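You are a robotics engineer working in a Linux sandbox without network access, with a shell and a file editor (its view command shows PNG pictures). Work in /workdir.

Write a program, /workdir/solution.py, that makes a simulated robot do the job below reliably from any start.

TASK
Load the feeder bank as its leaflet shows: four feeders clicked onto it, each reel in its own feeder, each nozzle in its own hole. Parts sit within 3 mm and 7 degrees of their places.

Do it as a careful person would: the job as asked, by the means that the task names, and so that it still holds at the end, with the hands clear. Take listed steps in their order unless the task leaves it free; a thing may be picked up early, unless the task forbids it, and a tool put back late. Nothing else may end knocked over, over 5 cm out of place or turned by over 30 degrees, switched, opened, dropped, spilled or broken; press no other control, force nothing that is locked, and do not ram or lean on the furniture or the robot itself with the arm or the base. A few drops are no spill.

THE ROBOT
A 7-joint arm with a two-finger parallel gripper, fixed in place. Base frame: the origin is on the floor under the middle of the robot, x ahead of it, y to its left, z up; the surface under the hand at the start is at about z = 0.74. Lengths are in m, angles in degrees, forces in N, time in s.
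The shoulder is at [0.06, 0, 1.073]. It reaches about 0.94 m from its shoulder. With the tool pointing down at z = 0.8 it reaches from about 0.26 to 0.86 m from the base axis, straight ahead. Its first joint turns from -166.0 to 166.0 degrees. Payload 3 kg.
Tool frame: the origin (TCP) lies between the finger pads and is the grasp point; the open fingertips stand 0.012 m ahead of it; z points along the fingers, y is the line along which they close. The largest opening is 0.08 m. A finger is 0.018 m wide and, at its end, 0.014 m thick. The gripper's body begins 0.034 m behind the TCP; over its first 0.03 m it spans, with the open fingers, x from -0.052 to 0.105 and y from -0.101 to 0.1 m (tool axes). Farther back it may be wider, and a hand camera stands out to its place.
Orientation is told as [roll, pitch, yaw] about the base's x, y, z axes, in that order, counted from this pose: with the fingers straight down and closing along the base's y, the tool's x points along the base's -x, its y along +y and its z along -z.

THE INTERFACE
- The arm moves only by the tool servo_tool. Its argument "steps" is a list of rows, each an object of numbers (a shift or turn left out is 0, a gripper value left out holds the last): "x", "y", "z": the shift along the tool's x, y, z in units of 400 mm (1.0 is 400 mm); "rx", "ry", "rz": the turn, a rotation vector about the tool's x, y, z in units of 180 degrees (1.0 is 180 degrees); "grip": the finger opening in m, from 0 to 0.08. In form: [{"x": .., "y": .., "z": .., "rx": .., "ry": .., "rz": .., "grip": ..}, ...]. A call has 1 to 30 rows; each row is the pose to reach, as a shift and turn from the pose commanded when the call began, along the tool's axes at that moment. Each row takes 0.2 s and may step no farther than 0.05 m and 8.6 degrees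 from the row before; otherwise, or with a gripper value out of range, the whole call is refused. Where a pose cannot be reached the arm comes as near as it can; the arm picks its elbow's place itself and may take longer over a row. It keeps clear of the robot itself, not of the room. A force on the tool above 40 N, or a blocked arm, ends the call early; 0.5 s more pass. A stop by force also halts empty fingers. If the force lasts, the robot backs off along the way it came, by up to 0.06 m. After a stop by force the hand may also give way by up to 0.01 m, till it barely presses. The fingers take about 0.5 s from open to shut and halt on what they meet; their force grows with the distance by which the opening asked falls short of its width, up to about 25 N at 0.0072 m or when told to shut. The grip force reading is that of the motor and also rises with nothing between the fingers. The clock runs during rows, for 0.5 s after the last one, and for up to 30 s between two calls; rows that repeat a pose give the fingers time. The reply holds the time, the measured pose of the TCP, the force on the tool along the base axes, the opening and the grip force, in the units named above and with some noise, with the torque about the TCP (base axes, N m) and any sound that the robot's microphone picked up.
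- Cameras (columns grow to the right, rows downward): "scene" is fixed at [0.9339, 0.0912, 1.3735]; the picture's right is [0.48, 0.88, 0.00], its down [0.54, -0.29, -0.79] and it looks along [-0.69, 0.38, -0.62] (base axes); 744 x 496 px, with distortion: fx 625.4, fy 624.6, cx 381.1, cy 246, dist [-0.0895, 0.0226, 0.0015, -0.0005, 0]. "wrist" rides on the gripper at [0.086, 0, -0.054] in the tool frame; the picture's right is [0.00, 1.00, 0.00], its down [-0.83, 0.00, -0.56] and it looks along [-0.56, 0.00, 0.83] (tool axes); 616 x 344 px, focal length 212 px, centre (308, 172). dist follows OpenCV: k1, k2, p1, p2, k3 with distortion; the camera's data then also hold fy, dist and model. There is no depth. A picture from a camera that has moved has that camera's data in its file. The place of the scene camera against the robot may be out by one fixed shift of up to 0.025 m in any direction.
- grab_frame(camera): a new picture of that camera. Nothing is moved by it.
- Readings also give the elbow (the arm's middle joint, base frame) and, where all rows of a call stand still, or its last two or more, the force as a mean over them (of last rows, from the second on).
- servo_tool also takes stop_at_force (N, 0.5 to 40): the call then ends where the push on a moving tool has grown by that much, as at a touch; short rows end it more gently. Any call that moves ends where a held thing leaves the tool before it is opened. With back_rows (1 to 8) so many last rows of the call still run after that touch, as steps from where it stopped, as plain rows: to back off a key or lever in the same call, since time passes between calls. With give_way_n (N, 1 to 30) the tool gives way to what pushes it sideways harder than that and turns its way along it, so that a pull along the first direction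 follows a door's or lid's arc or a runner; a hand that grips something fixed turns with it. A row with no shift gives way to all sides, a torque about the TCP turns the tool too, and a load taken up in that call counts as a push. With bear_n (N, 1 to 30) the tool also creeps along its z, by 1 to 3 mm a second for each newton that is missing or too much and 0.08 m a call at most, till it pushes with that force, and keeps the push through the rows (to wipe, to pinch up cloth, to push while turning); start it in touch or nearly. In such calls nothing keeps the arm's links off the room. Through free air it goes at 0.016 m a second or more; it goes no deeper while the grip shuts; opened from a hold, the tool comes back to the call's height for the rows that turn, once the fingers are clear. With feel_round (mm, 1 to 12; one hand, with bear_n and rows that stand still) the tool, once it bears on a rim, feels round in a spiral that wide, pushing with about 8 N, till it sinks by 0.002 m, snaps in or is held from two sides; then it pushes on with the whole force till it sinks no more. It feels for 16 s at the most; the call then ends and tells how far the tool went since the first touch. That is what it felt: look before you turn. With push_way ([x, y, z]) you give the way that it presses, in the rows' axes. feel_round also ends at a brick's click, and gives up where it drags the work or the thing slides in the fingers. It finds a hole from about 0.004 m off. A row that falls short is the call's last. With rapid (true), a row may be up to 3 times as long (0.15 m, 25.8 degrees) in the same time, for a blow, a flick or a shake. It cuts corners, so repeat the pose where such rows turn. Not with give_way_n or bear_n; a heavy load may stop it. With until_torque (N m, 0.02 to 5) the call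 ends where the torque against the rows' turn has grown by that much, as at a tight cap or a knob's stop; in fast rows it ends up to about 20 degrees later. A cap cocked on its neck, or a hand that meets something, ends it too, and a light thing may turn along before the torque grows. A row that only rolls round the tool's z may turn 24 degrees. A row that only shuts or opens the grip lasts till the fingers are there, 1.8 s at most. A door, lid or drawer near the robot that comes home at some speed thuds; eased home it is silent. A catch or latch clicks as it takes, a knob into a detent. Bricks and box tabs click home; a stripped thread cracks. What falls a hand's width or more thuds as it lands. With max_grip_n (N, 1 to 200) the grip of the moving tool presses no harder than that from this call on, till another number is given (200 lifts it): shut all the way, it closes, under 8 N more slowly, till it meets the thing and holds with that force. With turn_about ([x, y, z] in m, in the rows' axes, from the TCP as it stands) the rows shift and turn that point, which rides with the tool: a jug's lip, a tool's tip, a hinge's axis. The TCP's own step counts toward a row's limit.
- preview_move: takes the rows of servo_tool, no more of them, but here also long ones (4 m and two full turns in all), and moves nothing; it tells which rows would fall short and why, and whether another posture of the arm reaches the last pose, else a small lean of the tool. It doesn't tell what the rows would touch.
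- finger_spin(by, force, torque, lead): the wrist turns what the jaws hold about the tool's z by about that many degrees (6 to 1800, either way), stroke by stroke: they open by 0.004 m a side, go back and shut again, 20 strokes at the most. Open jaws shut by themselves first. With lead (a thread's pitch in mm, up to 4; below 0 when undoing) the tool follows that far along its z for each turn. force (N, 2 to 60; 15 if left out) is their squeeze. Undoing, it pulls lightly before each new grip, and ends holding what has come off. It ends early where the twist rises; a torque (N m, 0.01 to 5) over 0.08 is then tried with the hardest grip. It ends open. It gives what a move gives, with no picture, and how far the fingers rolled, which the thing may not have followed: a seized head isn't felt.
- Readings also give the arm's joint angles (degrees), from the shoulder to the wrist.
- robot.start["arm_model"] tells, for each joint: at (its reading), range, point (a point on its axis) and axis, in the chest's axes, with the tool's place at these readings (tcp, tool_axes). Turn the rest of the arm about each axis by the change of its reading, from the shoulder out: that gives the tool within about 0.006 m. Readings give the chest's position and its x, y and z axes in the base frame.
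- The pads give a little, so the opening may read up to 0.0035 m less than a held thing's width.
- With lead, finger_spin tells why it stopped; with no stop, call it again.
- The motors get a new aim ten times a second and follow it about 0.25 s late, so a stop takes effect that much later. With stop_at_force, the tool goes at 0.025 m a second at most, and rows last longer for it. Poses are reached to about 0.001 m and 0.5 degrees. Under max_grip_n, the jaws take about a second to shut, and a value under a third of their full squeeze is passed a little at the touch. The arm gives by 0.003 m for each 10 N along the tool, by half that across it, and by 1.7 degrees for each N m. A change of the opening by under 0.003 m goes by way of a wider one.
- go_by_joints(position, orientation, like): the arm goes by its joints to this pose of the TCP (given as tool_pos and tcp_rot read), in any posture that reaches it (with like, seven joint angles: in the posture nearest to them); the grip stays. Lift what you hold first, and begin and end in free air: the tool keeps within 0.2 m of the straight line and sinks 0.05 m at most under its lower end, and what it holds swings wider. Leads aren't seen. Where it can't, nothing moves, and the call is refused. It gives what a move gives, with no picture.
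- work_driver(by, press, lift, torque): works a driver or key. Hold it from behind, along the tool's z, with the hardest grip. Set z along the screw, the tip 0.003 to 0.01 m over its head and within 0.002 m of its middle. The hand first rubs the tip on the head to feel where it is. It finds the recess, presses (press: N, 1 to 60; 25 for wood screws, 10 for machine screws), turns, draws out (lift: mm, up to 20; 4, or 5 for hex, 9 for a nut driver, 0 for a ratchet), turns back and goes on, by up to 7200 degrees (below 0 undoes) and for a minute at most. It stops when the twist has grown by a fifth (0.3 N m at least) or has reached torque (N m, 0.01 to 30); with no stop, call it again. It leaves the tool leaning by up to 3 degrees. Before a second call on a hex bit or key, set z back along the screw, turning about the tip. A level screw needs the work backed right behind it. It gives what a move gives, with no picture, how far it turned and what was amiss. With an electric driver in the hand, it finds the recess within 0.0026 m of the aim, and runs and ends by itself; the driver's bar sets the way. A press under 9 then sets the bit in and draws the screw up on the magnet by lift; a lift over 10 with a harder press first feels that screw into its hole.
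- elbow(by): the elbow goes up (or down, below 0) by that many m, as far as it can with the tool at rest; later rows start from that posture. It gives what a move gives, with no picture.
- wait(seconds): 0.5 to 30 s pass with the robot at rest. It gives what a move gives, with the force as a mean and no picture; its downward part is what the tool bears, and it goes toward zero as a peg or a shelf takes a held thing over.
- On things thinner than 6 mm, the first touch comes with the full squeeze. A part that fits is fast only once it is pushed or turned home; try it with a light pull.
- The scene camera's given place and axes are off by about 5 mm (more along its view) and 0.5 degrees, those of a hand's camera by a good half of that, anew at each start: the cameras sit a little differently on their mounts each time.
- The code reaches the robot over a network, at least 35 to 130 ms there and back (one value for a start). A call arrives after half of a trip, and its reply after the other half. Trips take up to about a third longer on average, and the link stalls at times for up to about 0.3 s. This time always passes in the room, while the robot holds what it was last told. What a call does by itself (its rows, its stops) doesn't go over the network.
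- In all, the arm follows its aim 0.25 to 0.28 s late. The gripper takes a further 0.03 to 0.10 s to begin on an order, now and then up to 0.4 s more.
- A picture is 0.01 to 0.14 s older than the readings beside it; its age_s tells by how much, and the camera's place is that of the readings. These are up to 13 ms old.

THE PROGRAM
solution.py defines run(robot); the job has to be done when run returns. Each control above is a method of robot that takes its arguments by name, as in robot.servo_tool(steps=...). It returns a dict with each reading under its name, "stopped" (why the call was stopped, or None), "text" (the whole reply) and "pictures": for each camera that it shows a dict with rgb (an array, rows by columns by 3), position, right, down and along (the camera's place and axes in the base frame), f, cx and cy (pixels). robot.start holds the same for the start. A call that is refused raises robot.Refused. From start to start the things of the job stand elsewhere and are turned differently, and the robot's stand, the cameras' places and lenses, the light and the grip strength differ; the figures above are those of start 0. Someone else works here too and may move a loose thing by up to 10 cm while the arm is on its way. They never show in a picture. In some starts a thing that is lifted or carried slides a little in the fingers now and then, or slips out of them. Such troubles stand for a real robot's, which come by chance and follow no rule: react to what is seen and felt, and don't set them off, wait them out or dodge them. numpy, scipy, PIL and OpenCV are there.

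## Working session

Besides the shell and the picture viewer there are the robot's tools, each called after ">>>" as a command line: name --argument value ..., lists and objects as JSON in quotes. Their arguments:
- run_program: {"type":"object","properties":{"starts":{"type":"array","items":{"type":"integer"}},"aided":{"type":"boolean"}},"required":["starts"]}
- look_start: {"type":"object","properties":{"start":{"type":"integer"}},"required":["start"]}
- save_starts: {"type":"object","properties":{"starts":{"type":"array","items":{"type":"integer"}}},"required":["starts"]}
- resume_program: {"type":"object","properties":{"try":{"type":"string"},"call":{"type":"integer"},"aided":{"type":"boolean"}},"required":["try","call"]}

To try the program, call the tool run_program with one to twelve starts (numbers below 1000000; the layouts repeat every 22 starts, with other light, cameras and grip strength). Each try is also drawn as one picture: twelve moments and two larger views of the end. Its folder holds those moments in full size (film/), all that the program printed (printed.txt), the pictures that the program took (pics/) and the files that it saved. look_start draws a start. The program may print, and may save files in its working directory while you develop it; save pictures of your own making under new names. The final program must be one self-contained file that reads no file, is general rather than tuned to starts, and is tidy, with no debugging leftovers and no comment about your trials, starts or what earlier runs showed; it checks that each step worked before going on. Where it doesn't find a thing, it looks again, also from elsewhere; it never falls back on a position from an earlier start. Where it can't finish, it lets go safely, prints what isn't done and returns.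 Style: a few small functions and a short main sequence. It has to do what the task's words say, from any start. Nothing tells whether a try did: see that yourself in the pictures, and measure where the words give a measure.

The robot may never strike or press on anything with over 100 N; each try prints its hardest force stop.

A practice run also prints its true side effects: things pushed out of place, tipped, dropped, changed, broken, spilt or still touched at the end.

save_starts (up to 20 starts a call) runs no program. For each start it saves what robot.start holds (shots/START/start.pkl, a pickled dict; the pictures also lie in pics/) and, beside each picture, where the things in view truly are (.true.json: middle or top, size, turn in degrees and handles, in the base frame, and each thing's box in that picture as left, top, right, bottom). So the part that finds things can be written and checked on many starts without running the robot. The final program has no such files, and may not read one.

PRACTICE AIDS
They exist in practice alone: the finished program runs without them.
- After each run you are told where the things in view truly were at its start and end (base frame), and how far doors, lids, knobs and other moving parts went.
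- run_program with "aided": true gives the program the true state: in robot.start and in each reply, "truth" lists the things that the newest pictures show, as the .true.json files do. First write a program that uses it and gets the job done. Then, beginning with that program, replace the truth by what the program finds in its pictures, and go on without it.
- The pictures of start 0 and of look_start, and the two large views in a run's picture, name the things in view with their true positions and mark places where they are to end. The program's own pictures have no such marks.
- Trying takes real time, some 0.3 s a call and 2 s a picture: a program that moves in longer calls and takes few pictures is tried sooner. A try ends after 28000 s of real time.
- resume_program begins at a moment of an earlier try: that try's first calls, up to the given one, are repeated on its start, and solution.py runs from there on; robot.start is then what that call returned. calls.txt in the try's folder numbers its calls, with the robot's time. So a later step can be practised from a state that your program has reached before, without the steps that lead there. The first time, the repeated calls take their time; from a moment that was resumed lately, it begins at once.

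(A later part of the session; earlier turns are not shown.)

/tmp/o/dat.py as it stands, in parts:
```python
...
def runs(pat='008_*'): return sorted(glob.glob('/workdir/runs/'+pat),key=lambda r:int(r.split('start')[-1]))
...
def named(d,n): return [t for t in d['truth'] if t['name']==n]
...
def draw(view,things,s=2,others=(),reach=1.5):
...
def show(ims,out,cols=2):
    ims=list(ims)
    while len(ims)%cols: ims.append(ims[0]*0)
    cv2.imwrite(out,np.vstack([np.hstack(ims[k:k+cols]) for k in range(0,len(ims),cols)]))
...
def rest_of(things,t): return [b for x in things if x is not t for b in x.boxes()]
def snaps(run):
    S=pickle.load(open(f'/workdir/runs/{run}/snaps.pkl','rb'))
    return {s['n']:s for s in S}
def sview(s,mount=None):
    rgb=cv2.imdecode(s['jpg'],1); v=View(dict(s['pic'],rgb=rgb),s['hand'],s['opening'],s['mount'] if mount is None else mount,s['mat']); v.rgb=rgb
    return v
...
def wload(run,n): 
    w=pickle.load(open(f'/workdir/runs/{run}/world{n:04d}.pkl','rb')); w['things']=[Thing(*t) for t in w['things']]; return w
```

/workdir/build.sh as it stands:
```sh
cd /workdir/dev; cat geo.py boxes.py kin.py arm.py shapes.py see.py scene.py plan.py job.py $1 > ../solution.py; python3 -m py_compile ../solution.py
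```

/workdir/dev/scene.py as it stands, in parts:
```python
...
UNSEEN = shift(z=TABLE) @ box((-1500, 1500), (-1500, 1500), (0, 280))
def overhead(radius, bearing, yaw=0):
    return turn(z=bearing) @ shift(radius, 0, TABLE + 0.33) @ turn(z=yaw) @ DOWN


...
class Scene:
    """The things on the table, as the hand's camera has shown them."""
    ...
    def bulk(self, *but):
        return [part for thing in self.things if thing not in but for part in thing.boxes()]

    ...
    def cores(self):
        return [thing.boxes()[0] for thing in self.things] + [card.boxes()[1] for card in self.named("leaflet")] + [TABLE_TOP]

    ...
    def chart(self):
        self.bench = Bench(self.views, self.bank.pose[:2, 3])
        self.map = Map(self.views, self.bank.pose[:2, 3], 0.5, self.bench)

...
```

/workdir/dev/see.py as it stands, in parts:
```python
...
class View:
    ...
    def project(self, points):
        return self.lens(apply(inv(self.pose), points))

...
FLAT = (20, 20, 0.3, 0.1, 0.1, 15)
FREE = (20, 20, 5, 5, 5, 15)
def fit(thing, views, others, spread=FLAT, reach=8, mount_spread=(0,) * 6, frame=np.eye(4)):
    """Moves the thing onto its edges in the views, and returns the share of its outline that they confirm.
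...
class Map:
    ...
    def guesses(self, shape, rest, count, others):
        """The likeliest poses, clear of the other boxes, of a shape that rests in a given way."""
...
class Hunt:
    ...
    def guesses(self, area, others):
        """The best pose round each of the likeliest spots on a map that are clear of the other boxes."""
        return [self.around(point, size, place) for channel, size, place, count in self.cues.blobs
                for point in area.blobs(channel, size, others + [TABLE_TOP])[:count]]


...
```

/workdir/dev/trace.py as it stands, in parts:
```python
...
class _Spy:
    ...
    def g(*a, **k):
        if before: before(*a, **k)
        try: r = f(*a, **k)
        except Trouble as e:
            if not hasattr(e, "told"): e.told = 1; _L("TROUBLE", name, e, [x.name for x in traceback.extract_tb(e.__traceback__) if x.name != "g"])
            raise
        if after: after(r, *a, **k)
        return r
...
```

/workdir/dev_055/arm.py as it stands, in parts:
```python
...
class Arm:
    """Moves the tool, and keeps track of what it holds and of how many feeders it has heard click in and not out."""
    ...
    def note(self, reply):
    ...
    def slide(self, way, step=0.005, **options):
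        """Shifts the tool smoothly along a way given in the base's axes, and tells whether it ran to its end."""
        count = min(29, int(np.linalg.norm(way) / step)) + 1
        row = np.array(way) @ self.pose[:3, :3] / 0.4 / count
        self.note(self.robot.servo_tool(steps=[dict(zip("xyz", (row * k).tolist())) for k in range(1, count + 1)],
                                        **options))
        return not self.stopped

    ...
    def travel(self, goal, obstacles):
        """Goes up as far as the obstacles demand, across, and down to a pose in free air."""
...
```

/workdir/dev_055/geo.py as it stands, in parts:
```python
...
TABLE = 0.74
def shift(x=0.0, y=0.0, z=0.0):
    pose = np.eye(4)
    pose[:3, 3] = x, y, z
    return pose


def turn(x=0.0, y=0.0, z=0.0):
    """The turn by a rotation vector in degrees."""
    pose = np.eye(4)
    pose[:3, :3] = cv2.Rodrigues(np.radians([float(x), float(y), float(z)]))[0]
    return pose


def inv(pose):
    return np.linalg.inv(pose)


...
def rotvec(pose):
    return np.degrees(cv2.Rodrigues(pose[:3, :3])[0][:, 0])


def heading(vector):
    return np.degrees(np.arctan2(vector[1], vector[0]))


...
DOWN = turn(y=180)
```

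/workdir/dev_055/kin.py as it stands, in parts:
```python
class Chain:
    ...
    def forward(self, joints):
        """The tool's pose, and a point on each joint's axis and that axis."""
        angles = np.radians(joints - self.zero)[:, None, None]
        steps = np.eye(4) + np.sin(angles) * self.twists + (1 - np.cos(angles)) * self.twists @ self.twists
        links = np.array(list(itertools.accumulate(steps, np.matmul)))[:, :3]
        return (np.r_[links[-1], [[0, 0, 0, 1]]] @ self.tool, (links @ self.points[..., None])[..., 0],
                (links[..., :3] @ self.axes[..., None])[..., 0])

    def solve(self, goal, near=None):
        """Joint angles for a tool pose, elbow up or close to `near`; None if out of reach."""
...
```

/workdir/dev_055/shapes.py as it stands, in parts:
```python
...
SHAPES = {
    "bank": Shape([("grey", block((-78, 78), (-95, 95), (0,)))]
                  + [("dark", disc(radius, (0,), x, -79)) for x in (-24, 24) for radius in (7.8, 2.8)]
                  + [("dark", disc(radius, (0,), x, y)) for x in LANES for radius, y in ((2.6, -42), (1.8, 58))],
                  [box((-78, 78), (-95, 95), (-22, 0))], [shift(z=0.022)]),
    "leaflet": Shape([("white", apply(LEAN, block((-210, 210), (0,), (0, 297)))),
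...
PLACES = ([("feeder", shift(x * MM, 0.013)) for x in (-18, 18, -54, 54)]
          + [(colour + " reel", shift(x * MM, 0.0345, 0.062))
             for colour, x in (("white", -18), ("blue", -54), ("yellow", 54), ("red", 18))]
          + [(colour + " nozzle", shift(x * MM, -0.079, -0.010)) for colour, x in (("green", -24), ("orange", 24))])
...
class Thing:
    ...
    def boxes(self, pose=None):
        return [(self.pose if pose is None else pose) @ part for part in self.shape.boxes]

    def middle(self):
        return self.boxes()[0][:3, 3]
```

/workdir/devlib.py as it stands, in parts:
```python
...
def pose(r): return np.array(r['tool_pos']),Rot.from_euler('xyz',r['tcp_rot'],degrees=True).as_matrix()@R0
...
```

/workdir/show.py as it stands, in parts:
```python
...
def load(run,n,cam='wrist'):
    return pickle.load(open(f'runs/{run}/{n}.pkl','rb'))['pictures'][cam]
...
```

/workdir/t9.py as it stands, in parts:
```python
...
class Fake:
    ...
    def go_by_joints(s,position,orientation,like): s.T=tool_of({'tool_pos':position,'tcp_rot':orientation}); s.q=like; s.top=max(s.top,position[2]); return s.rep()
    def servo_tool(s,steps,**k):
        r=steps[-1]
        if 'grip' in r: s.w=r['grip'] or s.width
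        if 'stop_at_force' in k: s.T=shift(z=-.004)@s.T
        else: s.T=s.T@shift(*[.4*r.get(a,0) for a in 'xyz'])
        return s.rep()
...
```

```bash
cd /workdir; grep -B2 -A2 REFUSED runs/031_start62/log.txt runs/048_start81/log.txt | cut -c1-200; cat > t79.py <<'E'
from t9 import *
for n in(125,103,15):
    s=pickle.load(open(f'shots/{n}/start.pkl','rb')); print(n,s['tool_pos'],s['tcp_rot'],s['joint angles'],s['chest position'],s['elbow'])
    R=Fake(s); g=R.go_by_joints
    def go(**k): print('   go',np.array(k['position']),np.array(k['orientation']),np.array(k['like'])); return g(**k)
    R.go_by_joints=go; a=Arm(R); a.travel(overhead(.58,heading(a.pose[:3,3])),[UNSEEN])
print(s['arm_model']['range'])
import collections
for f in sorted(glob.glob('shots/*/start.pkl'),key=lambda f:int(f.split('/')[1])%22):
    s=pickle.load(open(f,'rb')); print(f.split('/')[1],s['tool_pos'],s['tcp_rot'],s['joint angles'])
E
python3 t79.py
```

```text
runs/031_start62/log.txt:   2    1.0 REFUSED go_by_joints it found no way there; nothing moved
runs/031_start62/log.txt-   2    1.0 LET GO None
runs/031_start62/log.txt-   8    9.7    fit bank  0.91/172 [-1.5 0.8 -0.9] [-0.2 -0.0 2.1] TRUE[2.4 3.1 0.9] yaw-43.0 tilt0
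--
runs/048_start81/log.txt- 556  825.2    . servo [55.3 599.9 776.9] F [-0.2 0.2 1.2] w 0.0079 ['heard: pop'] stopped in row 10: it sank and bears again, or is held from two sides; the comma 
runs/048_start81/log.txt- 557  826.2    . servo [54.4 599.7 777.0] F [0.6 -1.6 2.5] w 0.0079 [] touch3 
runs/048_start81/log.txt: 564  831.6 REFUSED go_by_joints it found no way there; nothing moved
runs/048_start81/log.txt- 564  831.6 LET GO None
runs/048_start81/log.txt- 575  847.2    . go_by [-102.5 510.1 1070.3] F [-0.6 0.0 0.3] w 0.0801 []  posture off 18
125 [-0.121, 0.362, 1.0919] [0.0, 0.0, 0.0] [54.2, -45.7, 52.3, 139.6, 35.8, 75.6, 86.1] [-0.0001, -0.0001, 1.0729] [-0.1052, -0.1193, 1.3288]
   go [-0.16  0.44  1.17] [ 8.88  4.24 58.19] [ 84.05 -18.19  26.16 123.18  17.89  69.77  45.79]
   go [-0.18  0.55  1.07] [  0.    -0.   108.48] [113.9    9.3    0.   106.73   0.    63.97   5.41]
103 [0.3754, 0.4153, 1.0264] [0.0, 0.0, 0.0] [52.5, -1.6, 0.3, 127.4, 0.0, 54.2, 52.8] [0.0001, 0.0001, 1.0731] [0.1063, 0.0583, 1.3916]
   go [0.38 0.42 1.08] [ 0. -0.  0.] [ 52.49  -4.81   0.29 122.88   0.03  61.92  52.76]
   go [0.38 0.42 1.08] [ 0.    0.   23.94] [ 52.55  -3.1    0.15 120.88   0.02  62.22  28.74]
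   go [0.39 0.43 1.08] [ 0.   -0.   47.89] [ 52.61  -1.4    0.   118.88   0.    62.51   4.71]
   go [0.39 0.43 1.07] [ 0.   -0.   47.89] [ 52.61  -0.91   0.   119.81   0.    61.09   4.71]
15 [-0.0315, 0.4665, 1.0021] [0.0, 0.0, 0.0] [33.3, -17.9, 66.4, 137.1, 20.9, 52.1, 85.5] [-0.0001, -0.0, 1.0728] [-0.0378, 0.0279, 1.3813]
   go [-0.03  0.47  1.04] [ 0. -0.  0.] [ 32.63 -24.97  64.49 133.8   26.03  60.25  81.25]
   go [-0.03  0.47  1.08] [ 0. -0.  0.] [ 31.38 -30.14  62.5  129.98  28.77  67.78  78.6 ]
   go [-0.04  0.51  1.15] [ 8.62  1.69 49.13] [ 65.3  -12.12  31.42 119.53  14.61  66.27  42.05]
   go [-0.04  0.58  1.08] [ 0.   -0.   93.86] [ 99.71   6.34  -0.   109.14  -0.    64.52   5.84]
   go [-0.04  0.58  1.07] [ 0.   -0.   93.86] [ 99.71   6.77  -0.   110.08  -0.    63.15   5.84]
[[-164.0, 164.0], [-99.0, 99.0], [-164.0, 164.0], [6.0, 174.0], [-164.0, 164.0], [-33.0, 179.0], [-209.0, 119.0]]
0 [0.2142, 0.3907, 1.0204] [0.0, 0.0, 0.0] [67.2, -18.4, 1.3, 146.4, 0.5, 52.0, 68.1]
22 [0.3598, 0.3254, 1.0829] [0.0, 0.0, 0.0] [47.3, -18.6, 0.0, 136.9, 0.0, 61.8, 47.3]
23 [0.4701, 0.1198, 1.0136] [0.0, 0.0, 0.0] [15.5, -16.5, 0.8, 145.7, 0.3, 50.8, 16.1]
1 [0.436, 0.2165, 1.0798] [0.0, 0.0, 0.0] [29.4, -20.0, 0.5, 138.6, 0.2, 61.4, 29.8]
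2 [0.4476, 0.221, 1.0554] [0.0, 0.0, 0.0] [29.2, -16.4, 0.5, 138.9, 0.2, 57.5, 29.6]
24 [0.3382, 0.446, 1.0795] [0.0, 0.0, 0.0] [57.9, -4.1, 0.2, 122.1, 0.0, 62.0, 58.0]
3 [0.4142, -0.0825, 1.0138] [0.0, 0.0, 0.0] [-12.4, -28.6, -0.8, 156.2, -0.5, 52.4, -12.8]
25 [0.4146, 0.3713, 1.0636] [0.0, 0.0, 0.0] [46.2, -5.3, 0.1, 125.9, 0.0, 59.3, 46.3]
26 [0.3691, 0.421, 1.0676] [0.0, 0.0, 0.0] [53.3, -4.0, 0.4, 123.9, 0.0, 60.2, 53.7]
4 [0.1865, 0.4529, 1.0381] [0.0, 0.0, 0.0] [73.8, -11.0, 0.6, 136.1, 0.1, 54.8, 74.3]
5 [0.3808, 0.2848, 1.069] [0.0, 0.0, 0.0] [39.5, -20.3, 2.0, 140.5, 0.8, 59.8, 41.0]
27 [0.3824, 0.1577, 1.0286] [0.0, 0.0, 0.0] [25.7, -30.9, 0.3, 155.7, 0.2, 55.3, 25.9]
6 [0.4917, 0.179, 1.0095] [0.0, 0.0, 0.0] [22.5, -9.1, 0.1, 138.8, 0.0, 50.3, 22.6]
28 [-0.0006, 0.3825, 1.0427] [0.0, 0.0, -0.1] [59.5, -33.1, 37.6, 149.0, 22.6, 60.4, 80.8]
29 [0.4286, 0.3022, 0.989] [0.0, 0.0, 0.0] [38.8, -5.7, 0.5, 138.4, 0.1, 47.3, 39.3]
7 [0.4791, 0.1769, 1.0513] [0.0, 0.0, 0.0] [22.4, -14.6, 0.5, 137.8, 0.1, 56.8, 22.8]
8 [0.3749, 0.308, 1.09] [0.0, 0.0, 0.0] [42.9, -19.4, 1.4, 136.5, 0.5, 62.9, 44.0]
30 [0.4006, -0.3847, 1.0231] [0.0, 0.0, 0.0] [-46.5, -2.6, -1.9, 129.1, -0.1, 53.5, -48.4]
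9 [0.5108, 0.1166, 1.0055] [0.0, 0.0, 0.0] [14.4, -9.1, 0.1, 139.4, 0.0, 49.7, 14.5]
31 [0.4026, -0.2703, 1.0083] [0.0, 0.0, 0.0] [10.0, -21.1, -47.6, 143.8, -19.5, 52.5, -23.4]
10 [0.4399, 0.2047, 1.0478] [0.0, 0.0, 0.0] [26.8, -18.5, 1.5, 142.1, 0.6, 56.4, 27.9]
32 [0.5117, 0.2269, 0.9994] [0.0, 0.0, 0.0] [26.4, -2.0, 0.3, 132.3, 0.0, 49.7, 26.7]
33 [0.3725, 0.311, 1.0676] [0.0, 0.0, 0.0] [44.9, -18.1, 0.0, 138.7, 0.0, 59.4, 44.9]
11 [0.5093, 0.2322, 0.9887] [0.0, 0.0, -0.1] [26.7, -1.0, 0.7, 132.9, 0.0, 48.1, 27.4]
12 [0.4564, 0.3119, 1.0865] [0.0, 0.0, 0.0] [37.7, -8.0, 0.5, 125.5, 0.1, 62.5, 38.2]
34 [0.2861, 0.4444, 1.0433] [0.0, 0.0, -0.1] [62.3, -6.5, 0.8, 130.5, 0.1, 56.0, 63.0]
35 [0.1397, 0.4735, 1.0115] [0.0, 0.0, 0.0] [79.3, -7.2, 1.1, 136.3, 0.2, 50.9, 80.3]
13 [-0.0502, 0.372, 1.0725] [0.0, 0.0, 0.0] [89.4, -29.3, 15.9, 146.6, 8.7, 62.1, 99.3]
14 [0.4154, 0.3755, 1.0003] [0.0, 0.0, 0.0] [45.9, -0.3, 0.6, 130.0, 0.0, 50.3, 46.6]
36 [0.3715, 0.3125, 1.0639] [0.0, 0.0, 0.0] [43.4, -17.8, 1.6, 139.0, 0.6, 58.8, 44.6]
125 [-0.121, 0.362, 1.0919] [0.0, 0.0, 0.0] [54.2, -45.7, 52.3, 139.6, 35.8, 75.6, 86.1]
103 [0.3754, 0.4153, 1.0264] [0.0, 0.0, 0.0] [52.5, -1.6, 0.3, 127.4, 0.0, 54.2, 52.8]
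15 [-0.0315, 0.4665, 1.0021] [0.0, 0.0, 0.0] [33.3, -17.9, 66.4, 137.1, 20.9, 52.1, 85.5]
37 [-0.1276, 0.3519, 1.051] [0.0, 0.0, 0.0] [54.5, -47.0, 56.7, 144.4, 40.2, 71.3, 85.3]
16 [0.5062, 0.0648, 1.0691] [0.0, 0.0, 0.0] [8.2, -16.4, 0.1, 136.8, 0.0, 59.6, 8.3]
38 [0.537, 0.0701, 1.0308] [0.0, 0.0, 0.0] [7.8, -8.4, 0.5, 134.6, 0.1, 53.8, 8.3]
39 [-0.0051, 0.4786, 0.9985] [0.0, 0.0, -0.1] [38.6, -10.7, 58.5, 136.4, 11.9, 49.9, 89.0]
17 [0.3056, 0.4482, 0.9906] [0.0, 0.0, 0.0] [61.3, -0.4, 0.0, 131.8, 0.0, 48.6, 61.3]
18 [-0.0945, 0.4819, 1.089] [0.0, 0.0, 0.0] [60.2, -11.3, 45.3, 124.8, 9.0, 63.5, 100.9]
19 [0.4118, -0.2565, 1.01] [0.0, 0.0, 0.0] [11.3, -21.2, -46.7, 143.9, -19.3, 52.7, -21.3]
20 [0.4601, 0.1685, 1.0732] [0.0, 0.0, 0.0] [22.7, -19.6, 0.1, 139.2, 0.1, 60.4, 22.8]
21 [0.1313, 0.3774, 1.0315] [-0.1, 0.0, -0.1] [78.6, -26.1, 0.7, 151.4, 0.4, 54.8, 79.1]
```

```bash
cd /workdir; cat > dev/exp14.py <<'E'
def experiment(robot):
    arm = Arm(robot); print(arm.joints, np.round(arm.pose[:3, 3], 3))
    def go(tag, P, like=None):
        k = dict(position=P[:3, 3].tolist(), orientation=Rotation.from_matrix((P @ DOWN)[:3, :3]).as_euler("xyz", degrees=True).tolist())
        if like is not None: k["like"] = list(map(float, like))
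        try: arm.note(robot.go_by_joints(**k)); print(tag, "ok", arm.joints); return True
        except robot.Refused as e: print(tag, "refused"); return False
    goal = overhead(.58, heading(arm.pose[:3, 3])); end = arm.chain.solve(goal)
    for share in (0.5, 0.25, 0.1, 0.02, 0):
        q = arm.joints + share * (end - arm.joints)
        if go(f"share {share}", arm.chain.forward(q)[0], q): break
    for k in range(6):
        q = (arm.joints + end) / 2
        if go("half", arm.chain.forward(q)[0], q): break
        arm.slide((goal - arm.pose)[:3, 3] / 4, 0.02); print(" slid", arm.joints, np.round(arm.pose[:3, 3], 3), arm.stopped)
    go("end", goal, end)
E
sh build.sh "trace.py exp14.py"
```

```text
(no output)
```

>>> run_program --starts '[125,62]' --aided true

```text
start 125: the program ran to its end; ended at 8 s after 18 calls; force stops 0; side effects: none; picture: runs/058_start125/film.png
truly, at the start (base frame, m): feeder bank middle [0.153, 0.629, 0.751], turned -55.0 degrees; mini reel middle [0.327, 0.518, 0.793], turned -45.0 degrees; mini reel middle [0.279, 0.566, 0.793], turned -45.0 degrees; mini reel middle [0.352, 0.494, 0.793], turned -45.0 degrees; mini reel middle [0.303, 0.542, 0.793], turned -45.0 degrees; placer nozzle middle [0.392, 0.45, 0.756], turned 17.0 degrees; placer nozzle middle [0.419, 0.505, 0.756], turned 105.0 degrees; tape feeder middle [0.005, 0.824, 0.772], turned -51.0 degrees; tape feeder middle [0.026, 0.797, 0.772], turned -51.0 degrees; tape feeder middle [0.048, 0.771, 0.772], turned -51.0 degrees; tape feeder middle [0.069, 0.744, 0.772], turned -51.0 degrees
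truly, at the end (base frame, m): feeder bank middle [0.153, 0.629, 0.751], turned -55.0 degrees; mini reel middle [0.327, 0.518, 0.793], turned -45.0 degrees; mini reel middle [0.279, 0.566, 0.793], turned -45.0 degrees; mini reel middle [0.352, 0.494, 0.793], turned -45.0 degrees; mini reel middle [0.303, 0.542, 0.793], turned -45.0 degrees; placer nozzle middle [0.392, 0.45, 0.756], turned 17.0 degrees; placer nozzle middle [0.419, 0.505, 0.756], turned 105.0 degrees; tape feeder middle [0.005, 0.824, 0.772], turned -51.0 degrees; tape feeder middle [0.026, 0.797, 0.772], turned -51.0 degrees; tape feeder middle [0.048, 0.771, 0.772], turned -51.0 degrees; tape feeder middle [0.069, 0.744, 0.772], turned -51.0 degrees
[ 54.2 -45.7  52.3 139.6  35.8  75.6  86.1] [-0.121  0.362  1.092]
share 0.5 refused
share 0.25 refused
share 0.1 refused
share 0.02 refused
share 0 ok [ 54.2 -45.7  52.3 139.7  35.8  75.6  86.1]
half refused
 slid [ 31.1 -58.5  65.6 129.9  51.   86.3  75.5] [-0.138  0.409  1.087] None
half refused
 slid [ 21.1 -64.3  69.5 123.1  57.5  91.7  72.8] [-0.149  0.444  1.084] None
half refused
 slid [ 16.  -64.9  72.4 118.5  59.7  92.3  72.9] [-0.157  0.47   1.079] None
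half refused
 slid [ 12.6 -64.   74.8 114.6  60.1  91.8  74. ] [-0.164  0.49   1.077] None
half refused
 slid [  9.7 -63.3  76.8 111.4  60.4  91.6  74.7] [-0.169  0.505  1.076] None
half refused
 slid [  7.8 -63.   78.1 109.3  60.6  91.4  75.3] [-0.172  0.516  1.074] None
end refused

start 62: the program ran to its end; ended at 4 s after 3 calls; force stops 0; side effects: none; picture: runs/058_start62/film.png
truly, at the start (base frame, m): feeder bank middle [0.256, 0.606, 0.751], turned -43.0 degrees; mini reel middle [0.469, 0.518, 0.793], turned -45.0 degrees; mini reel middle [0.421, 0.566, 0.793], turned -45.0 degrees; mini reel middle [0.493, 0.494, 0.793], turned -45.0 degrees; mini reel middle [0.445, 0.542, 0.793], turned -45.0 degrees; placer nozzle middle [0.321, 0.751, 0.756], turned -176.0 degrees; placer nozzle middle [0.577, 0.445, 0.756], turned 45.0 degrees; tape feeder middle [0.055, 0.79, 0.749], turned -25.0 degrees; tape feeder middle [0.17, 0.785, 0.772], turned -45.0 degrees; tape feeder middle [0.194, 0.761, 0.772], turned -45.0 degrees; tape feeder middle [0.218, 0.737, 0.772], turned -45.0 degrees
truly, at the end (base frame, m): feeder bank middle [0.256, 0.606, 0.751], turned -43.0 degrees; mini reel middle [0.469, 0.518, 0.793], turned -45.0 degrees; mini reel middle [0.421, 0.566, 0.793], turned -45.0 degrees; mini reel middle [0.493, 0.494, 0.793], turned -45.0 degrees; mini reel middle [0.445, 0.542, 0.793], turned -45.0 degrees; placer nozzle middle [0.321, 0.751, 0.756], turned -176.0 degrees; tape feeder middle [0.055, 0.79, 0.749], turned -25.0 degrees; tape feeder middle [0.17, 0.785, 0.772], turned -45.0 degrees; tape feeder middle [0.194, 0.761, 0.772], turned -45.0 degrees; tape feeder middle [0.218, 0.737, 0.772],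 turned -45.0 degrees; feeder stand middle [0.182, 0.773, 0.746], turned -45.0 degrees
[ 59.6 -31.6  39.2 152.7  23.7  55.2  80.3] [1.000e-03 3.760e-01 1.012e+00]
share 0.5 ok [ 75.9 -12.8  21.3 131.8  12.3  59.1  42.6]
half ok [ 75.5  -3.4  20.7 121.3   7.   61.2  23.3]
end ok [ 91.    6.1   4.8 111.   -0.6  62.9   6.1]
```

```bash
cd /workdir; cat > dev/exp14.py <<'E'
def experiment(robot):
    arm = Arm(robot); print(arm.joints, np.round(arm.pose[:3, 3], 3)); home = arm.pose; q0 = arm.joints
    def go(tag, P, like=None):
        k = dict(position=P[:3, 3].tolist(), orientation=Rotation.from_matrix((P @ DOWN)[:3, :3]).as_euler("xyz", degrees=True).tolist())
        if like is not None: k["like"] = list(map(float, like))
        try: arm.note(robot.go_by_joints(**k)); print(tag, "ok", arm.joints); return True
        except robot.Refused as e: print(tag, "refused"); return False
    def glide(goal):
        move = inv(arm.pose) @ goal; row = np.r_[move[:3, 3] / 0.4, rotvec(move) / 180]; n = 12
        g = robot.servo_tool(steps=[dict(zip(("x", "y", "z", "rx", "ry", "rz"), (row * k / n).tolist())) for k in range(1, n + 1)]); arm.note(g)
        print(" glided", arm.joints, np.round(arm.pose[:3, 3], 3), g["elbow"], arm.stopped)
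    goal = overhead(.58, heading(arm.pose[:3, 3])); end = arm.chain.solve(goal)
    for k in range(3):
        q = (arm.joints + end) / 2
        if go("half", arm.chain.forward(q)[0], q): break
        glide(arm.chain.forward(q)[0])
    if not go("end", goal, end):
        g = robot.elbow(by=0.2); arm.note(g); print("elbow", arm.joints, g["elbow"]); go("end", goal, end)
    for share in (.5, .7, .8, .9, .95, 1):
        q = end + share * (q0 - end); go(f"back {share}", arm.chain.forward(q)[0], q)
    go("end", goal, end); arm.travel(turn(z=60) @ shift(.6, 0, 1.25) @ turn(y=80) @ turn(z=180) @ DOWN, [UNSEEN]); robot.grab_frame(camera="wrist")
E
sh build.sh "trace.py exp14.py"
```

```text
(no output)
```

>>> run_program --starts '[125]' --aided true

```text
start 125: the program crashed; ended at 12 s after 16 calls; force stops 0; side effects: none; picture: runs/059_start125/film.png
truly, at the start (base frame, m): feeder bank middle [0.153, 0.629, 0.751], turned -55.0 degrees; mini reel middle [0.327, 0.518, 0.793], turned -45.0 degrees; mini reel middle [0.279, 0.566, 0.793], turned -45.0 degrees; mini reel middle [0.352, 0.494, 0.793], turned -45.0 degrees; mini reel middle [0.303, 0.542, 0.793], turned -45.0 degrees; placer nozzle middle [0.392, 0.45, 0.756], turned 17.0 degrees; placer nozzle middle [0.419, 0.505, 0.756], turned 105.0 degrees; tape feeder middle [0.005, 0.824, 0.772], turned -51.0 degrees; tape feeder middle [0.026, 0.797, 0.772], turned -51.0 degrees; tape feeder middle [0.048, 0.771, 0.772], turned -51.0 degrees; tape feeder middle [0.069, 0.744, 0.772], turned -51.0 degrees
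truly, at the end (base frame, m): feeder bank middle [0.153, 0.629, 0.751], turned -55.0 degrees; mini reel middle [0.327, 0.518, 0.793], turned -45.0 degrees; mini reel middle [0.279, 0.566, 0.793], turned -45.0 degrees; mini reel middle [0.352, 0.494, 0.793], turned -45.0 degrees; mini reel middle [0.303, 0.542, 0.793], turned -45.0 degrees; placer nozzle middle [0.392, 0.45, 0.756], turned 17.0 degrees; placer nozzle middle [0.419, 0.505, 0.756], turned 105.0 degrees; tape feeder middle [0.005, 0.824, 0.772], turned -51.0 degrees; tape feeder middle [0.026, 0.797, 0.772], turned -51.0 degrees; tape feeder middle [0.048, 0.771, 0.772], turned -51.0 degrees; tape feeder middle [0.069, 0.744, 0.772], turned -51.0 degrees
[ 54.2 -45.7  52.3 139.6  35.8  75.6  86.1] [-0.121  0.362  1.092]
half refused
 glided [ 12.3 -73.4  57.2 116.9  68.9 112.3  10.6] [-0.159  0.437  1.166] [-0.2359, 0.0076, 1.2046] None
half refused
 glided [ -8.5 -87.   39.2 112.2  83.3 138.4  -8.5] [-0.132  0.424  1.246] [-0.2412, 0.098, 1.1516] None
half refused
 glided [ -8.5 -87.   39.2 112.1  83.3 138.4  -8.4] [-0.133  0.424  1.247] [-0.2419, 0.0991, 1.1557] None
end refused
elbow [ -8.5 -87.   39.2 112.1  83.3 138.4  -8.4] [-0.2419, 0.0991, 1.1557]
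end refused
back 0.5 refused
back 0.7 refused
back 0.8 refused
back 0.9 refused
back 0.95 refused
back 1 ok [ 54.4 -45.5  52.2 139.7  35.7  75.5  86.1]
end refused
Traceback (most recent call last):
  File "solution.py", line 1440, in run
    try: (experiment if "experiment" in globals() else _run)(spy)
         ~~~~~~~~~~~~~~~~~~~~~~~~~~~~~~~~~~~~~~~~~~~~~~~~~~~^^^^^
  File "solution.py", line 1462, in experiment
    go("end", goal, end); arm.travel(turn(z=60) @ shift(.6, 0, 1.25) @ turn(y=80) @ turn(z=180) @ DOWN, [UNSEEN]); robot.grab_frame(camera="wrist")
                          ~~~~~~~~~~^^^^^^^^^^^^^^^^^^^^^^^^^^^^^^^^^^^^^^^^^^^^^^^^^^^^^^^^^^^^^^^^^^^^^^^^^^^^^
  File "solution.py", line 247, in travel
    (top, start), (over, end) = self.raised(self.pose, height, self.joints), self.raised(goal, height, posture)
                                                                             ~~~~~~~~~~~^^^^^^^^^^^^^^^^^^^^^^^
  File "solution.py", line 232, in raised
    raise Trouble("the hand cannot be raised")
<run_path>.Trouble: the hand cannot be raised
```

```bash
cd /workdir; python3 - <<'E'
import cv2,glob,numpy as np
f=sorted(glob.glob('runs/059_start125/film/*.png')); a=cv2.imread('runs/059_start125/film.png'); cv2.imwrite('v/a.png',a)
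E
sed -n 1,6p runs/031_start62/calls.txt; grep -n "def creep" -A8 runs/031_start62/solution.py | head -12; grep -n "def travel" -A16 runs/031_start62/solution.py; awk '$1>=540 && $1<=565' runs/048_start81/log.txt | cut -c1-150
```

```text
1 1.0 s servo_tool
2 4.0 s servo_tool
3 5.9 s go_by_joints
4 7.6 s go_by_joints
5 8.6 s servo_tool
6 9.7 s go_by_joints
191:    def creep(self, goal, step=0.005):
192-        """Goes straight to a pose in short exact steps, and tells whether nothing was in the way."""
193-        way = (goal - self.pose)[:3, 3]
194-        for left in np.linspace(1, 0, int(np.linalg.norm(way) / step + 0.9) + 1)[1:]:
195-            self.jump(shift(*-way * left) @ goal)
196-            if np.linalg.norm(self.force) > 6:
197-                return False
198-        return True
199-
242:    def travel(self, goal, obstacles):
243-        """Goes up as far as the obstacles demand, across, and down to a pose in free air."""
244-        posture = self.chain.solve(goal)
245-        for height in np.arange(0.84, 1.25, 0.03):
246-            (top, start), (over, end) = self.raised(self.pose, height, self.joints), self.raised(goal, height, posture)
247-            if self.clears(start, end, obstacles + [TABLE_TOP]):
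248-                self.creep(top, 0.06)
249-                for joints in np.linspace(start, end, int(np.abs(end - start).max() / 45) + 2)[1:]:
250-                    self.jump(self.chain.forward(joints)[0], joints)
251-                if self.creep(goal, 0.04):
252-                    return
253-                break
254-        raise Trouble("the way is blocked")
255-
256-
257-# marks: convex parts, each with the channel that shows its outline; boxes: its bulk; rests: how it can lie on a level
258-Shape = namedtuple("Shape", "marks boxes rests")
 549  813.9    fit bank  0.77/83 [-0.7 0.4 0.1] [-0.0 0.0 0.4] TRUE[0.1 -0.3 0.1] yaw-55.0 tilt0
 555  818.9    . go_by [66.1 603.4 796.5] F [-2.9 -0.8 9.9] w 0.0078 []  
 556  825.2    . servo [55.3 599.9 776.9] F [-0.2 0.2 1.2] w 0.0079 ['heard: pop'] stopped in row 10: it sank and bears again, or is held from two sid
 557  826.2    . servo [54.4 599.7 777.0] F [0.6 -1.6 2.5] w 0.0079 [] touch3 
 564  831.6 REFUSED go_by_joints it found no way there; nothing moved
 564  831.6 LET GO None
```

View /workdir/v/a.png

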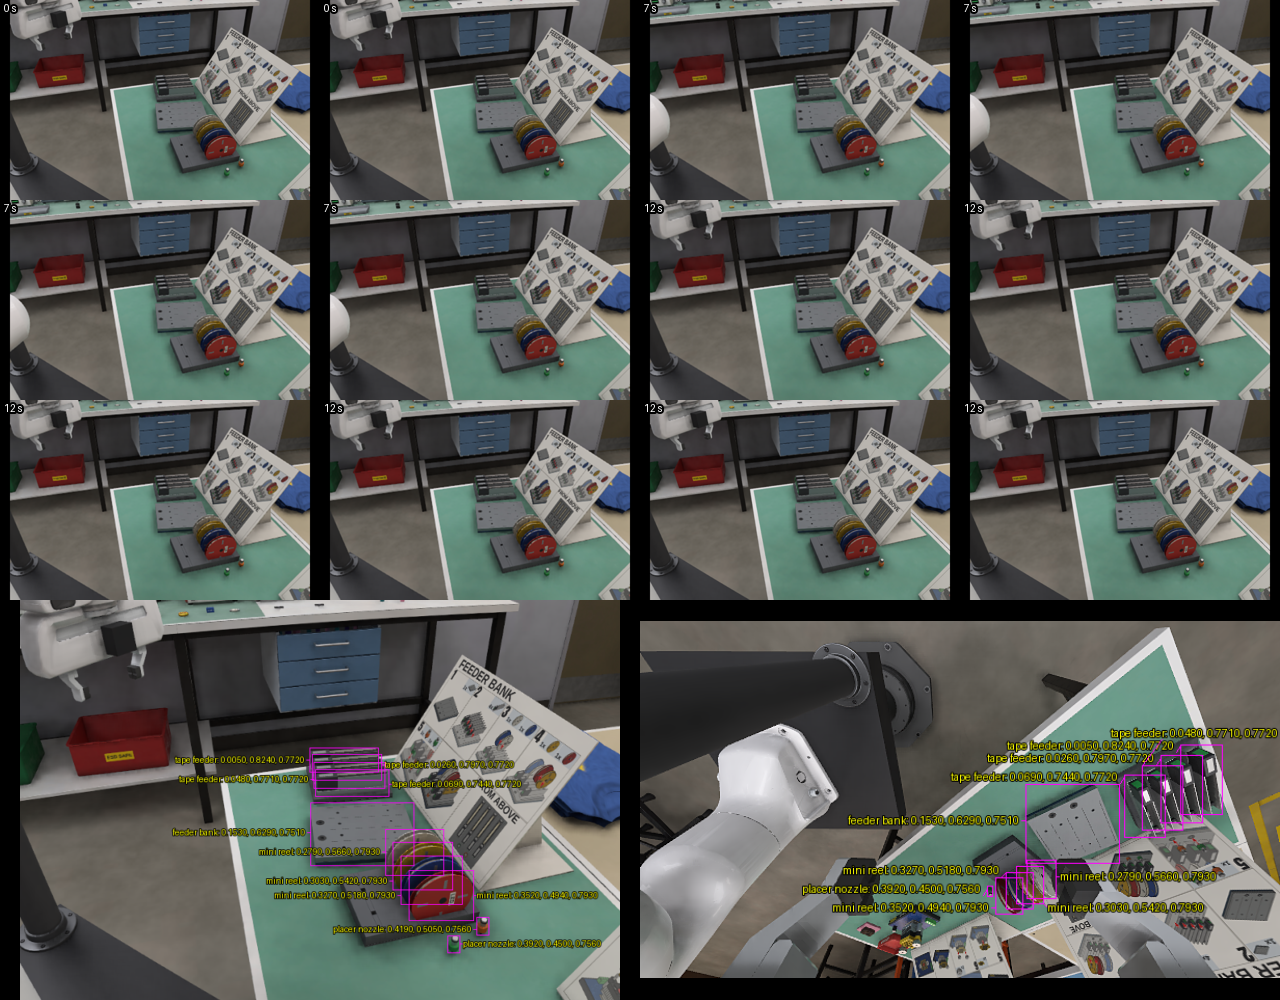

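```bash
cd /workdir; cat > t80.py <<'E'
from dat import *
p=pickle.load(open('shots/125/start.pkl','rb'))['pictures']['wrist']
r=np.array(p['along'])+(195-p['cx'])/p['f']*np.array(p['right'])+(53-p['cy'])/p['f']*np.array(p['down']); print('mast',p['position']+r*(.74-p['position'][2])/r[2])
run='056_start117'; S=snaps(run); w=wload(run,668); V=[sview(s) for k,s in S.items() if 615<k<=668]; print(len(V))
sc=Scene.__new__(Scene); sc.things=w['things']; sc.bank=sc.named('bank')[0]
for n in(6,18):
    sc.views=V[:n]; sc.chart(); sh=SHAPES['feeder']
    for P in sc.map.guesses(sh,sh.rests[0],6,sc.cores())+[shift(.147,.533,TABLE)@turn(z=y)@sh.rests[0] for y in(56,236)]:
        t=Thing('feeder',P); m=t.middle()*1000; fit(t,sc.views,sc.bulk(),FREE); print(n,m,round(heading(P[:3,0])),t.middle()*1000,round(heading(t.pose[:3,0])),round(t.support,2),t.in_view)
t=Thing('feeder',shift(.147,.533,TABLE)@turn(z=56)@sh.rests[0]); fit(t,V[:6],sc.bulk(),FREE)
def crop(v,ts,p):
    im=draw(v,ts,s=2.5); c=np.clip((v.project(np.array([p]))[0]*2.5).astype(int),200,[1340,660]); return im[c[1]-200:c[1]+200,c[0]-200:c[0]+200]
ims=[crop(v,[t],t.middle()) for v in V[1:5]]
run='056_start114'; S=snaps(run); w=wload(run,1341); V=[sview(s) for k,s in S.items() if 1302<k<=1341]
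N=[t for t in w['things'] if t.kind=='nozzle']; print([(t.name,t.middle(),t.pose[2,:3]) for t in N],[(t['centre'],t['tilt']) for s in S.values() for t in s['truth'] if t['name']=='placer nozzle'][-4:])
ims+=[crop(v,N,[.481,.481,.77]) for v in V[1:5]]
show(ims,'v/a.png',4)
E
python3 t80.py; awk '$1>=1259 && $1<=1345' runs/056_start114/log.txt | cut -c1-250
```

```text
mast [-0.17  0.17  0.74]
18
6 [ 61.15 428.71 815.5 ] -13 [ 64.52 428.03 815.52] -7 0.18 501
6 [280.15 899.71 815.5 ] 90 [284.95 897.02 815.44] 90 0.02 311
6 [469.15  26.71 815.5 ] -51 [470.2   28.17 816.56] -44 0.19 311
6 [ 88.15 401.71 815.5 ] -13 [ 87.91 403.27 813.48] -18 0.14 628
6 [811.15  35.71 815.5 ] -51 [808.22  40.41 815.52] -53 0.29 580
6 [460.15  44.71 815.5 ] -51 [455.62  43.25 816.91] -45 0.19 305
6 [147.  533.  815.5] 56 [146.43 534.42 814.94] 56 0.39 1011
6 [147.  533.  815.5] -124 [144.72 534.62 814.64] -125 0.22 1305
18 [145.15 536.71 815.5 ] 64 [146.04 534.6  815.7 ] 57 0.37 2613
18 [859.15 236.71 815.5 ] 167 [867.31 227.76 813.7 ] 166 0.19 928
18 [508.15  32.71 815.5 ] 167 [519.62  17.36 814.3 ] 176 0.11 811
18 [490.15  50.71 815.5 ] 167 [503.13  33.63 816.06] 178 0.11 754
18 [475.15  65.71 815.5 ] 167 [485.24  51.3  814.74] 180 0.1 797
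18 [463.15  32.71 815.5 ] -51 [481.84  12.51 816.4 ] -45 0.18 1242
18 [147.  533.  815.5] 56 [146.05 534.58 815.66] 57 0.37 2613
18 [147.  533.  815.5] -124 [144.81 534.53 814.98] -124 0.23 3421
[('green nozzle', array([0.85, 0.12, 0.76]), array([-0.  ,  0.99, -0.16])), ('orange nozzle', array([0.9 , 0.3 , 0.81]), array([-0.  ,  0.99, -0.15]))] [([0.481, 0.481, 0.768], 0), ([0.481, 0.481, 0.768], 0), ([0.481, 0.481, 0.768], 0), ([0.481, 0.481, 0.768], 0)]
1259 1909.0    fit red reel  0.34/60 [1.1 0.3 0.0] [-0.0 0.0 -0.9] TRUE[-0.3 -3.1 1.0] yaw-53.0 tilt5
1259 1909.0 MOUNT green nozzle cost 1.4 w8 g[3 -1 36] lean 17/20 to [481 481 751] cpu648
1267 1920.5    fit green nozzle  0.58/31 [0.5 0.2 -0.0] [0.0 0.0 0.0] TRUE[-0.1 -0.0 -0.7] yaw-5.0 tilt0
1286 1942.1    fit bank  0.64/84 [-0.9 1.0 0.0] [-0.0 -0.0 -0.2] TRUE[-0.0 -1.1 0.9] yaw127.0 tilt0
1294 1949.6    . servo [483.6 482.1 789.3] F [0.8 -0.7 1.1] w 0.0078 [] touch5 
1302 1956.1    fit green nozzle  0.49/26 [-0.9 -0.6 0.0] [0.0 -0.0 0.0] TRUE[1.0 0.4 0.8] yaw169.0 tilt0
1302 1956.1 TROUBLE fill no orange nozzle can be taken to its place ['fill']
1302 1956.1 LET GO None
1341 2023.9 SURVEY 12 views; missing [] clutter 209 cpu673 banb:0.71 leal:0.89 fees:0.55 feef:0.46 feef:0.44 feef:0.40 feef:0.36 whir:0.44 blur:0.57 yelr:0.65 redr:0.50 rees:0.52 gren:0.44 oran:0.39
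1341 2023.9    odd mini reel [0.387, 0.417, 0.824] -53.0 6 [0.769, 0.879]
1341 2023.9    odd mini reel [0.363, 0.444, 0.824] -53.0 5 [0.77, 0.878]
1341 2023.9 TROUBLE fill no green nozzle can be taken to its place ['fill']
1341 2023.9 LET GO None
```

View /workdir/v/a.png

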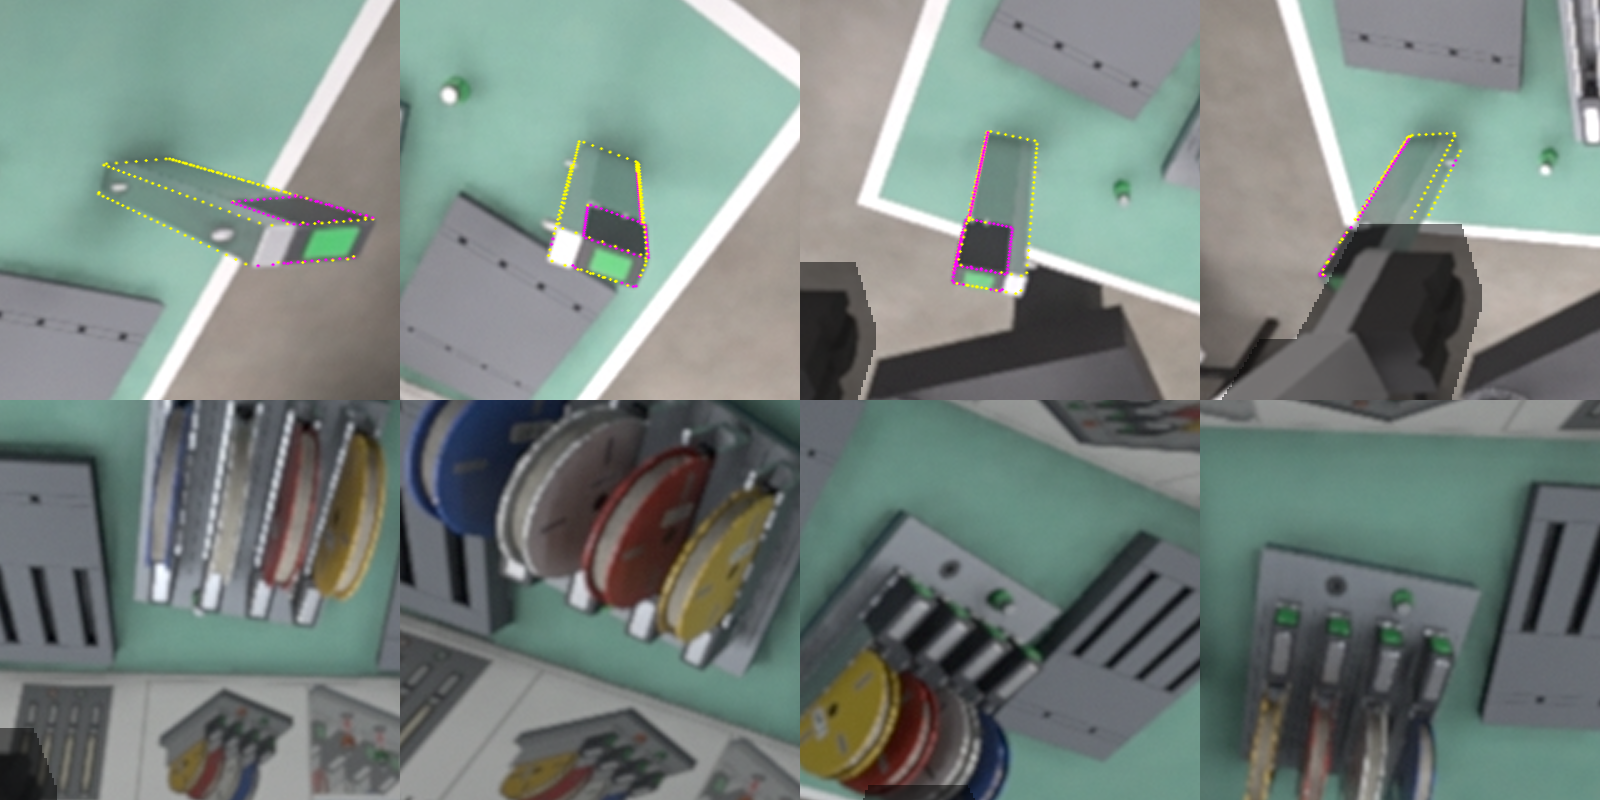

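```bash
cd /workdir; cat > t81.py <<'E'
from dat import *
from multiprocessing import Pool
def one(r):
    run=r.split('/')[-1]; W=sorted(glob.glob(r+'/world*.pkl'))
    if 'is loaded' not in open(r+'/printed.txt').read() and run!='056_start114': return
    n=int(W[-1][-8:-4]) if run!='056_start114' else 1341; w=wload(run,n); S=snaps(run); V=[sview(s) for k,s in S.items() if k<=n][-6:] if run!='056_start114' else [sview(s) for k,s in S.items() if 1302<k<=n][:6]
    bank=[t for t in w['things'] if t.name=='bank'][0]; T=[Thing(nm,bank.pose@P) for nm,P in PLACES]; O=[b for t in w['things'] if t.name not in dict(PLACES) for b in t.boxes()]; out=[]
    for t in T:
        a=copy.copy(t); fit(a,V,O+rest_of(T,t),FLAT); out.append((a.support,a.in_view,np.linalg.norm((a.pose-t.pose)[:3,3])*1000))
    o=np.array(out); return f"{run} feeders min {o[:4,0].min():.2f} d{o[:4,2].max():.1f} reels {o[4:8,0].min():.2f} d{o[4:8,2].max():.1f} nozzles "+' '.join(f'{s:.2f}/{n:.0f}/d{d:.1f}' for s,n,d in o[8:])
with Pool(2) as p: print(*filter(None,p.map(one,runs('05[1-6]_*'))),sep='\n')
E
OMP_NUM_THREADS=1 python3 t81.py; grep "SURVEY" runs/056_start114/log.txt | sed 's/banb.*\(gren\|oran\)\(.*\)\(gren\|oran\)/\1\2\3/' | cut -c1-130 | head -12; python3 - <<'E'
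from dat import *
S=snaps('056_start114'); last=None
for k,s in S.items():
    for t in s['truth']:
        if t['name']=='placer nozzle' and t['centre'][0]>.6 and t['centre']!=last: last=t['centre']; print(k,last,t['tilt'])
E
```

```text
051_start86 feeders min 0.48 d0.3 reels 0.45 d2.1 nozzles 0.44/135/d1.1 0.77/128/d0.6
051_start87 feeders min 0.43 d2.0 reels 0.45 d2.5 nozzles 0.44/131/d1.9 0.61/129/d1.4
051_start88 feeders min 0.47 d0.7 reels 0.55 d2.0 nozzles 0.55/125/d1.3 0.75/127/d0.5
051_start89 feeders min 0.48 d0.7 reels 0.51 d1.5 nozzles 0.48/127/d0.8 0.79/126/d0.4
051_start90 feeders min 0.48 d0.3 reels 0.58 d2.2 nozzles 0.58/109/d0.8 0.79/107/d0.7
051_start91 feeders min 0.50 d0.3 reels 0.54 d2.1 nozzles 0.64/135/d0.7 0.78/129/d0.2
051_start92 feeders min 0.50 d0.6 reels 0.50 d1.9 nozzles 0.50/109/d0.8 0.80/108/d0.2
051_start93 feeders min 0.46 d1.2 reels 0.51 d1.9 nozzles 0.47/126/d2.6 0.72/126/d0.4
051_start94 feeders min 0.37 d1.1 reels 0.53 d2.9 nozzles 0.34/133/d1.8 0.66/127/d0.6
051_start95 feeders min 0.49 d0.8 reels 0.52 d1.3 nozzles 0.59/111/d1.1 0.73/112/d0.6
051_start96 feeders min 0.50 d0.8 reels 0.50 d2.3 nozzles 0.49/125/d1.1 0.76/119/d0.3
053_start97 feeders min 0.46 d0.3 reels 0.50 d1.8 nozzles 0.59/135/d0.6 0.80/129/d0.5
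052_start98 feeders min 0.51 d0.4 reels 0.45 d1.7 nozzles 0.54/122/d1.2 0.81/123/d0.5
052_start99 feeders min 0.48 d0.5 reels 0.47 d1.5 nozzles 0.60/135/d1.0 0.78/128/d0.1
052_start100 feeders min 0.52 d0.4 reels 0.52 d1.3 nozzles 0.66/135/d1.1 0.84/131/d0.4
052_start101 feeders min 0.49 d0.8 reels 0.55 d2.2 nozzles 0.46/111/d1.4 0.67/130/d0.6
052_start102 feeders min 0.40 d1.0 reels 0.55 d2.0 nozzles 0.49/97/d1.6 0.53/108/d1.2
052_start103 feeders min 0.43 d1.4 reels 0.49 d2.7 nozzles 0.47/128/d2.1 0.69/130/d1.2
052_start104 feeders min 0.49 d0.4 reels 0.51 d1.9 nozzles 0.66/137/d0.7 0.80/129/d0.8
052_start105 feeders min 0.43 d1.1 reels 0.47 d2.2 nozzles 0.45/123/d1.8 0.72/126/d1.0
052_start106 feeders min 0.45 d1.0 reels 0.54 d2.4 nozzles 0.55/128/d1.0 0.74/118/d0.7
052_start107 feeders min 0.50 d1.1 reels 0.51 d1.5 nozzles 0.51/125/d1.6 0.71/127/d0.5
052_start108 feeders min 0.53 d0.2 reels 0.50 d1.7 nozzles 0.59/135/d0.7 0.79/128/d0.5
054_start109 feeders min 0.51 d0.6 reels 0.55 d2.1 nozzles 0.68/132/d0.7 0.83/129/d0.5
054_start110 feeders min 0.40 d0.5 reels 0.42 d2.7 nozzles 0.34/125/d1.6 0.59/126/d1.1
054_start111 feeders min 0.48 d0.7 reels 0.50 d1.7 nozzles 0.51/127/d1.2 0.78/126/d0.9
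055_start112 feeders min 0.46 d0.5 reels 0.49 d2.8 nozzles 0.41/108/d1.4 0.78/104/d0.8
056_start114 feeders min 0.37 d0.8 reels 0.44 d2.1 nozzles 0.23/104/d3.2 0.06/97/d7.9
054_start115 feeders min 0.48 d0.4 reels 0.53 d1.6 nozzles 0.61/126/d1.7 0.78/127/d0.5
054_start116 feeders min 0.45 d0.8 reels 0.42 d2.2 nozzles 0.41/134/d1.5 0.72/126/d0.2
055_start120 feeders min 0.45 d0.4 reels 0.46 d2.0 nozzles 0.39/117/d1.8 0.72/121/d0.6
056_start124 feeders min 0.44 d0.9 reels 0.49 d1.6 nozzles 0.56/98/d1.3 0.67/108/d0.7
  38   51.5 SURVEY 9 views; missing [] clutter 211 cpu20 leal:0.63 gren:0.66 oran:0.73
 177  317.3 SURVEY 22 views; missing ['feeder'] clutter 198 cpu290 gren:0.60 oran:0.64 rees:0.54 whir:0.47 blur:0.48 redr:0.38 fee
 324  604.5 SURVEY 21 views; missing ['reel stand'] clutter 224 cpu333 gren:0.61 oran:0.64 fees:0.48 feef:0.47 feef:0.62 blur:0.49
 380  701.2 SURVEY 9 views; missing [] clutter 222 cpu374 gren:0.58 oran:0.63 fees:0.56 rees:0.51 feef:0.41 feef:0.70 whir:0.47 bl
 480  881.7 SURVEY 20 views; missing ['orange nozzle'] clutter 204 cpu437 banb:0.79 leal:0.67 fees:0.65 feef:0.45 feef:0.41 yelr:0
 625 1091.1 SURVEY 9 views; missing [] clutter 206 cpu494 gren:0.58 rees:0.55 feef:0.56 blur:0.49 redr:0.40 oran:0.42 feef:0.44
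 812 1330.3 SURVEY 9 views; missing [] clutter 202 cpu561 gren:0.60 rees:0.53 whir:0.47 blur:0.49 redr:0.38 oran:0.45 feef:0.43
 866 1440.5 SURVEY 9 views; missing [] clutter 201 cpu613 gren:0.57 rees:0.54 blur:0.49 redr:0.38 oran:0.41 feef:0.43
1103 1740.5 SURVEY 15 views; missing [] clutter 205 cpu645 gren:0.59 rees:0.54 blur:0.53 redr:0.43 whir:0.59 oran:0.39
1341 2023.9 SURVEY 12 views; missing [] clutter 209 cpu673 gren:0.44 oran:0.39
1379 2113.2 SURVEY 12 views; missing [] clutter 205 cpu751 gren:0.43 oran:0.36
1417 2204.1 SURVEY 12 views; missing [] clutter 210 cpu845 gren:0.43 oran:0.37
3 [0.692, 0.367, 0.756] 0
503 [0.856, 0.745, 0.748] 90
```

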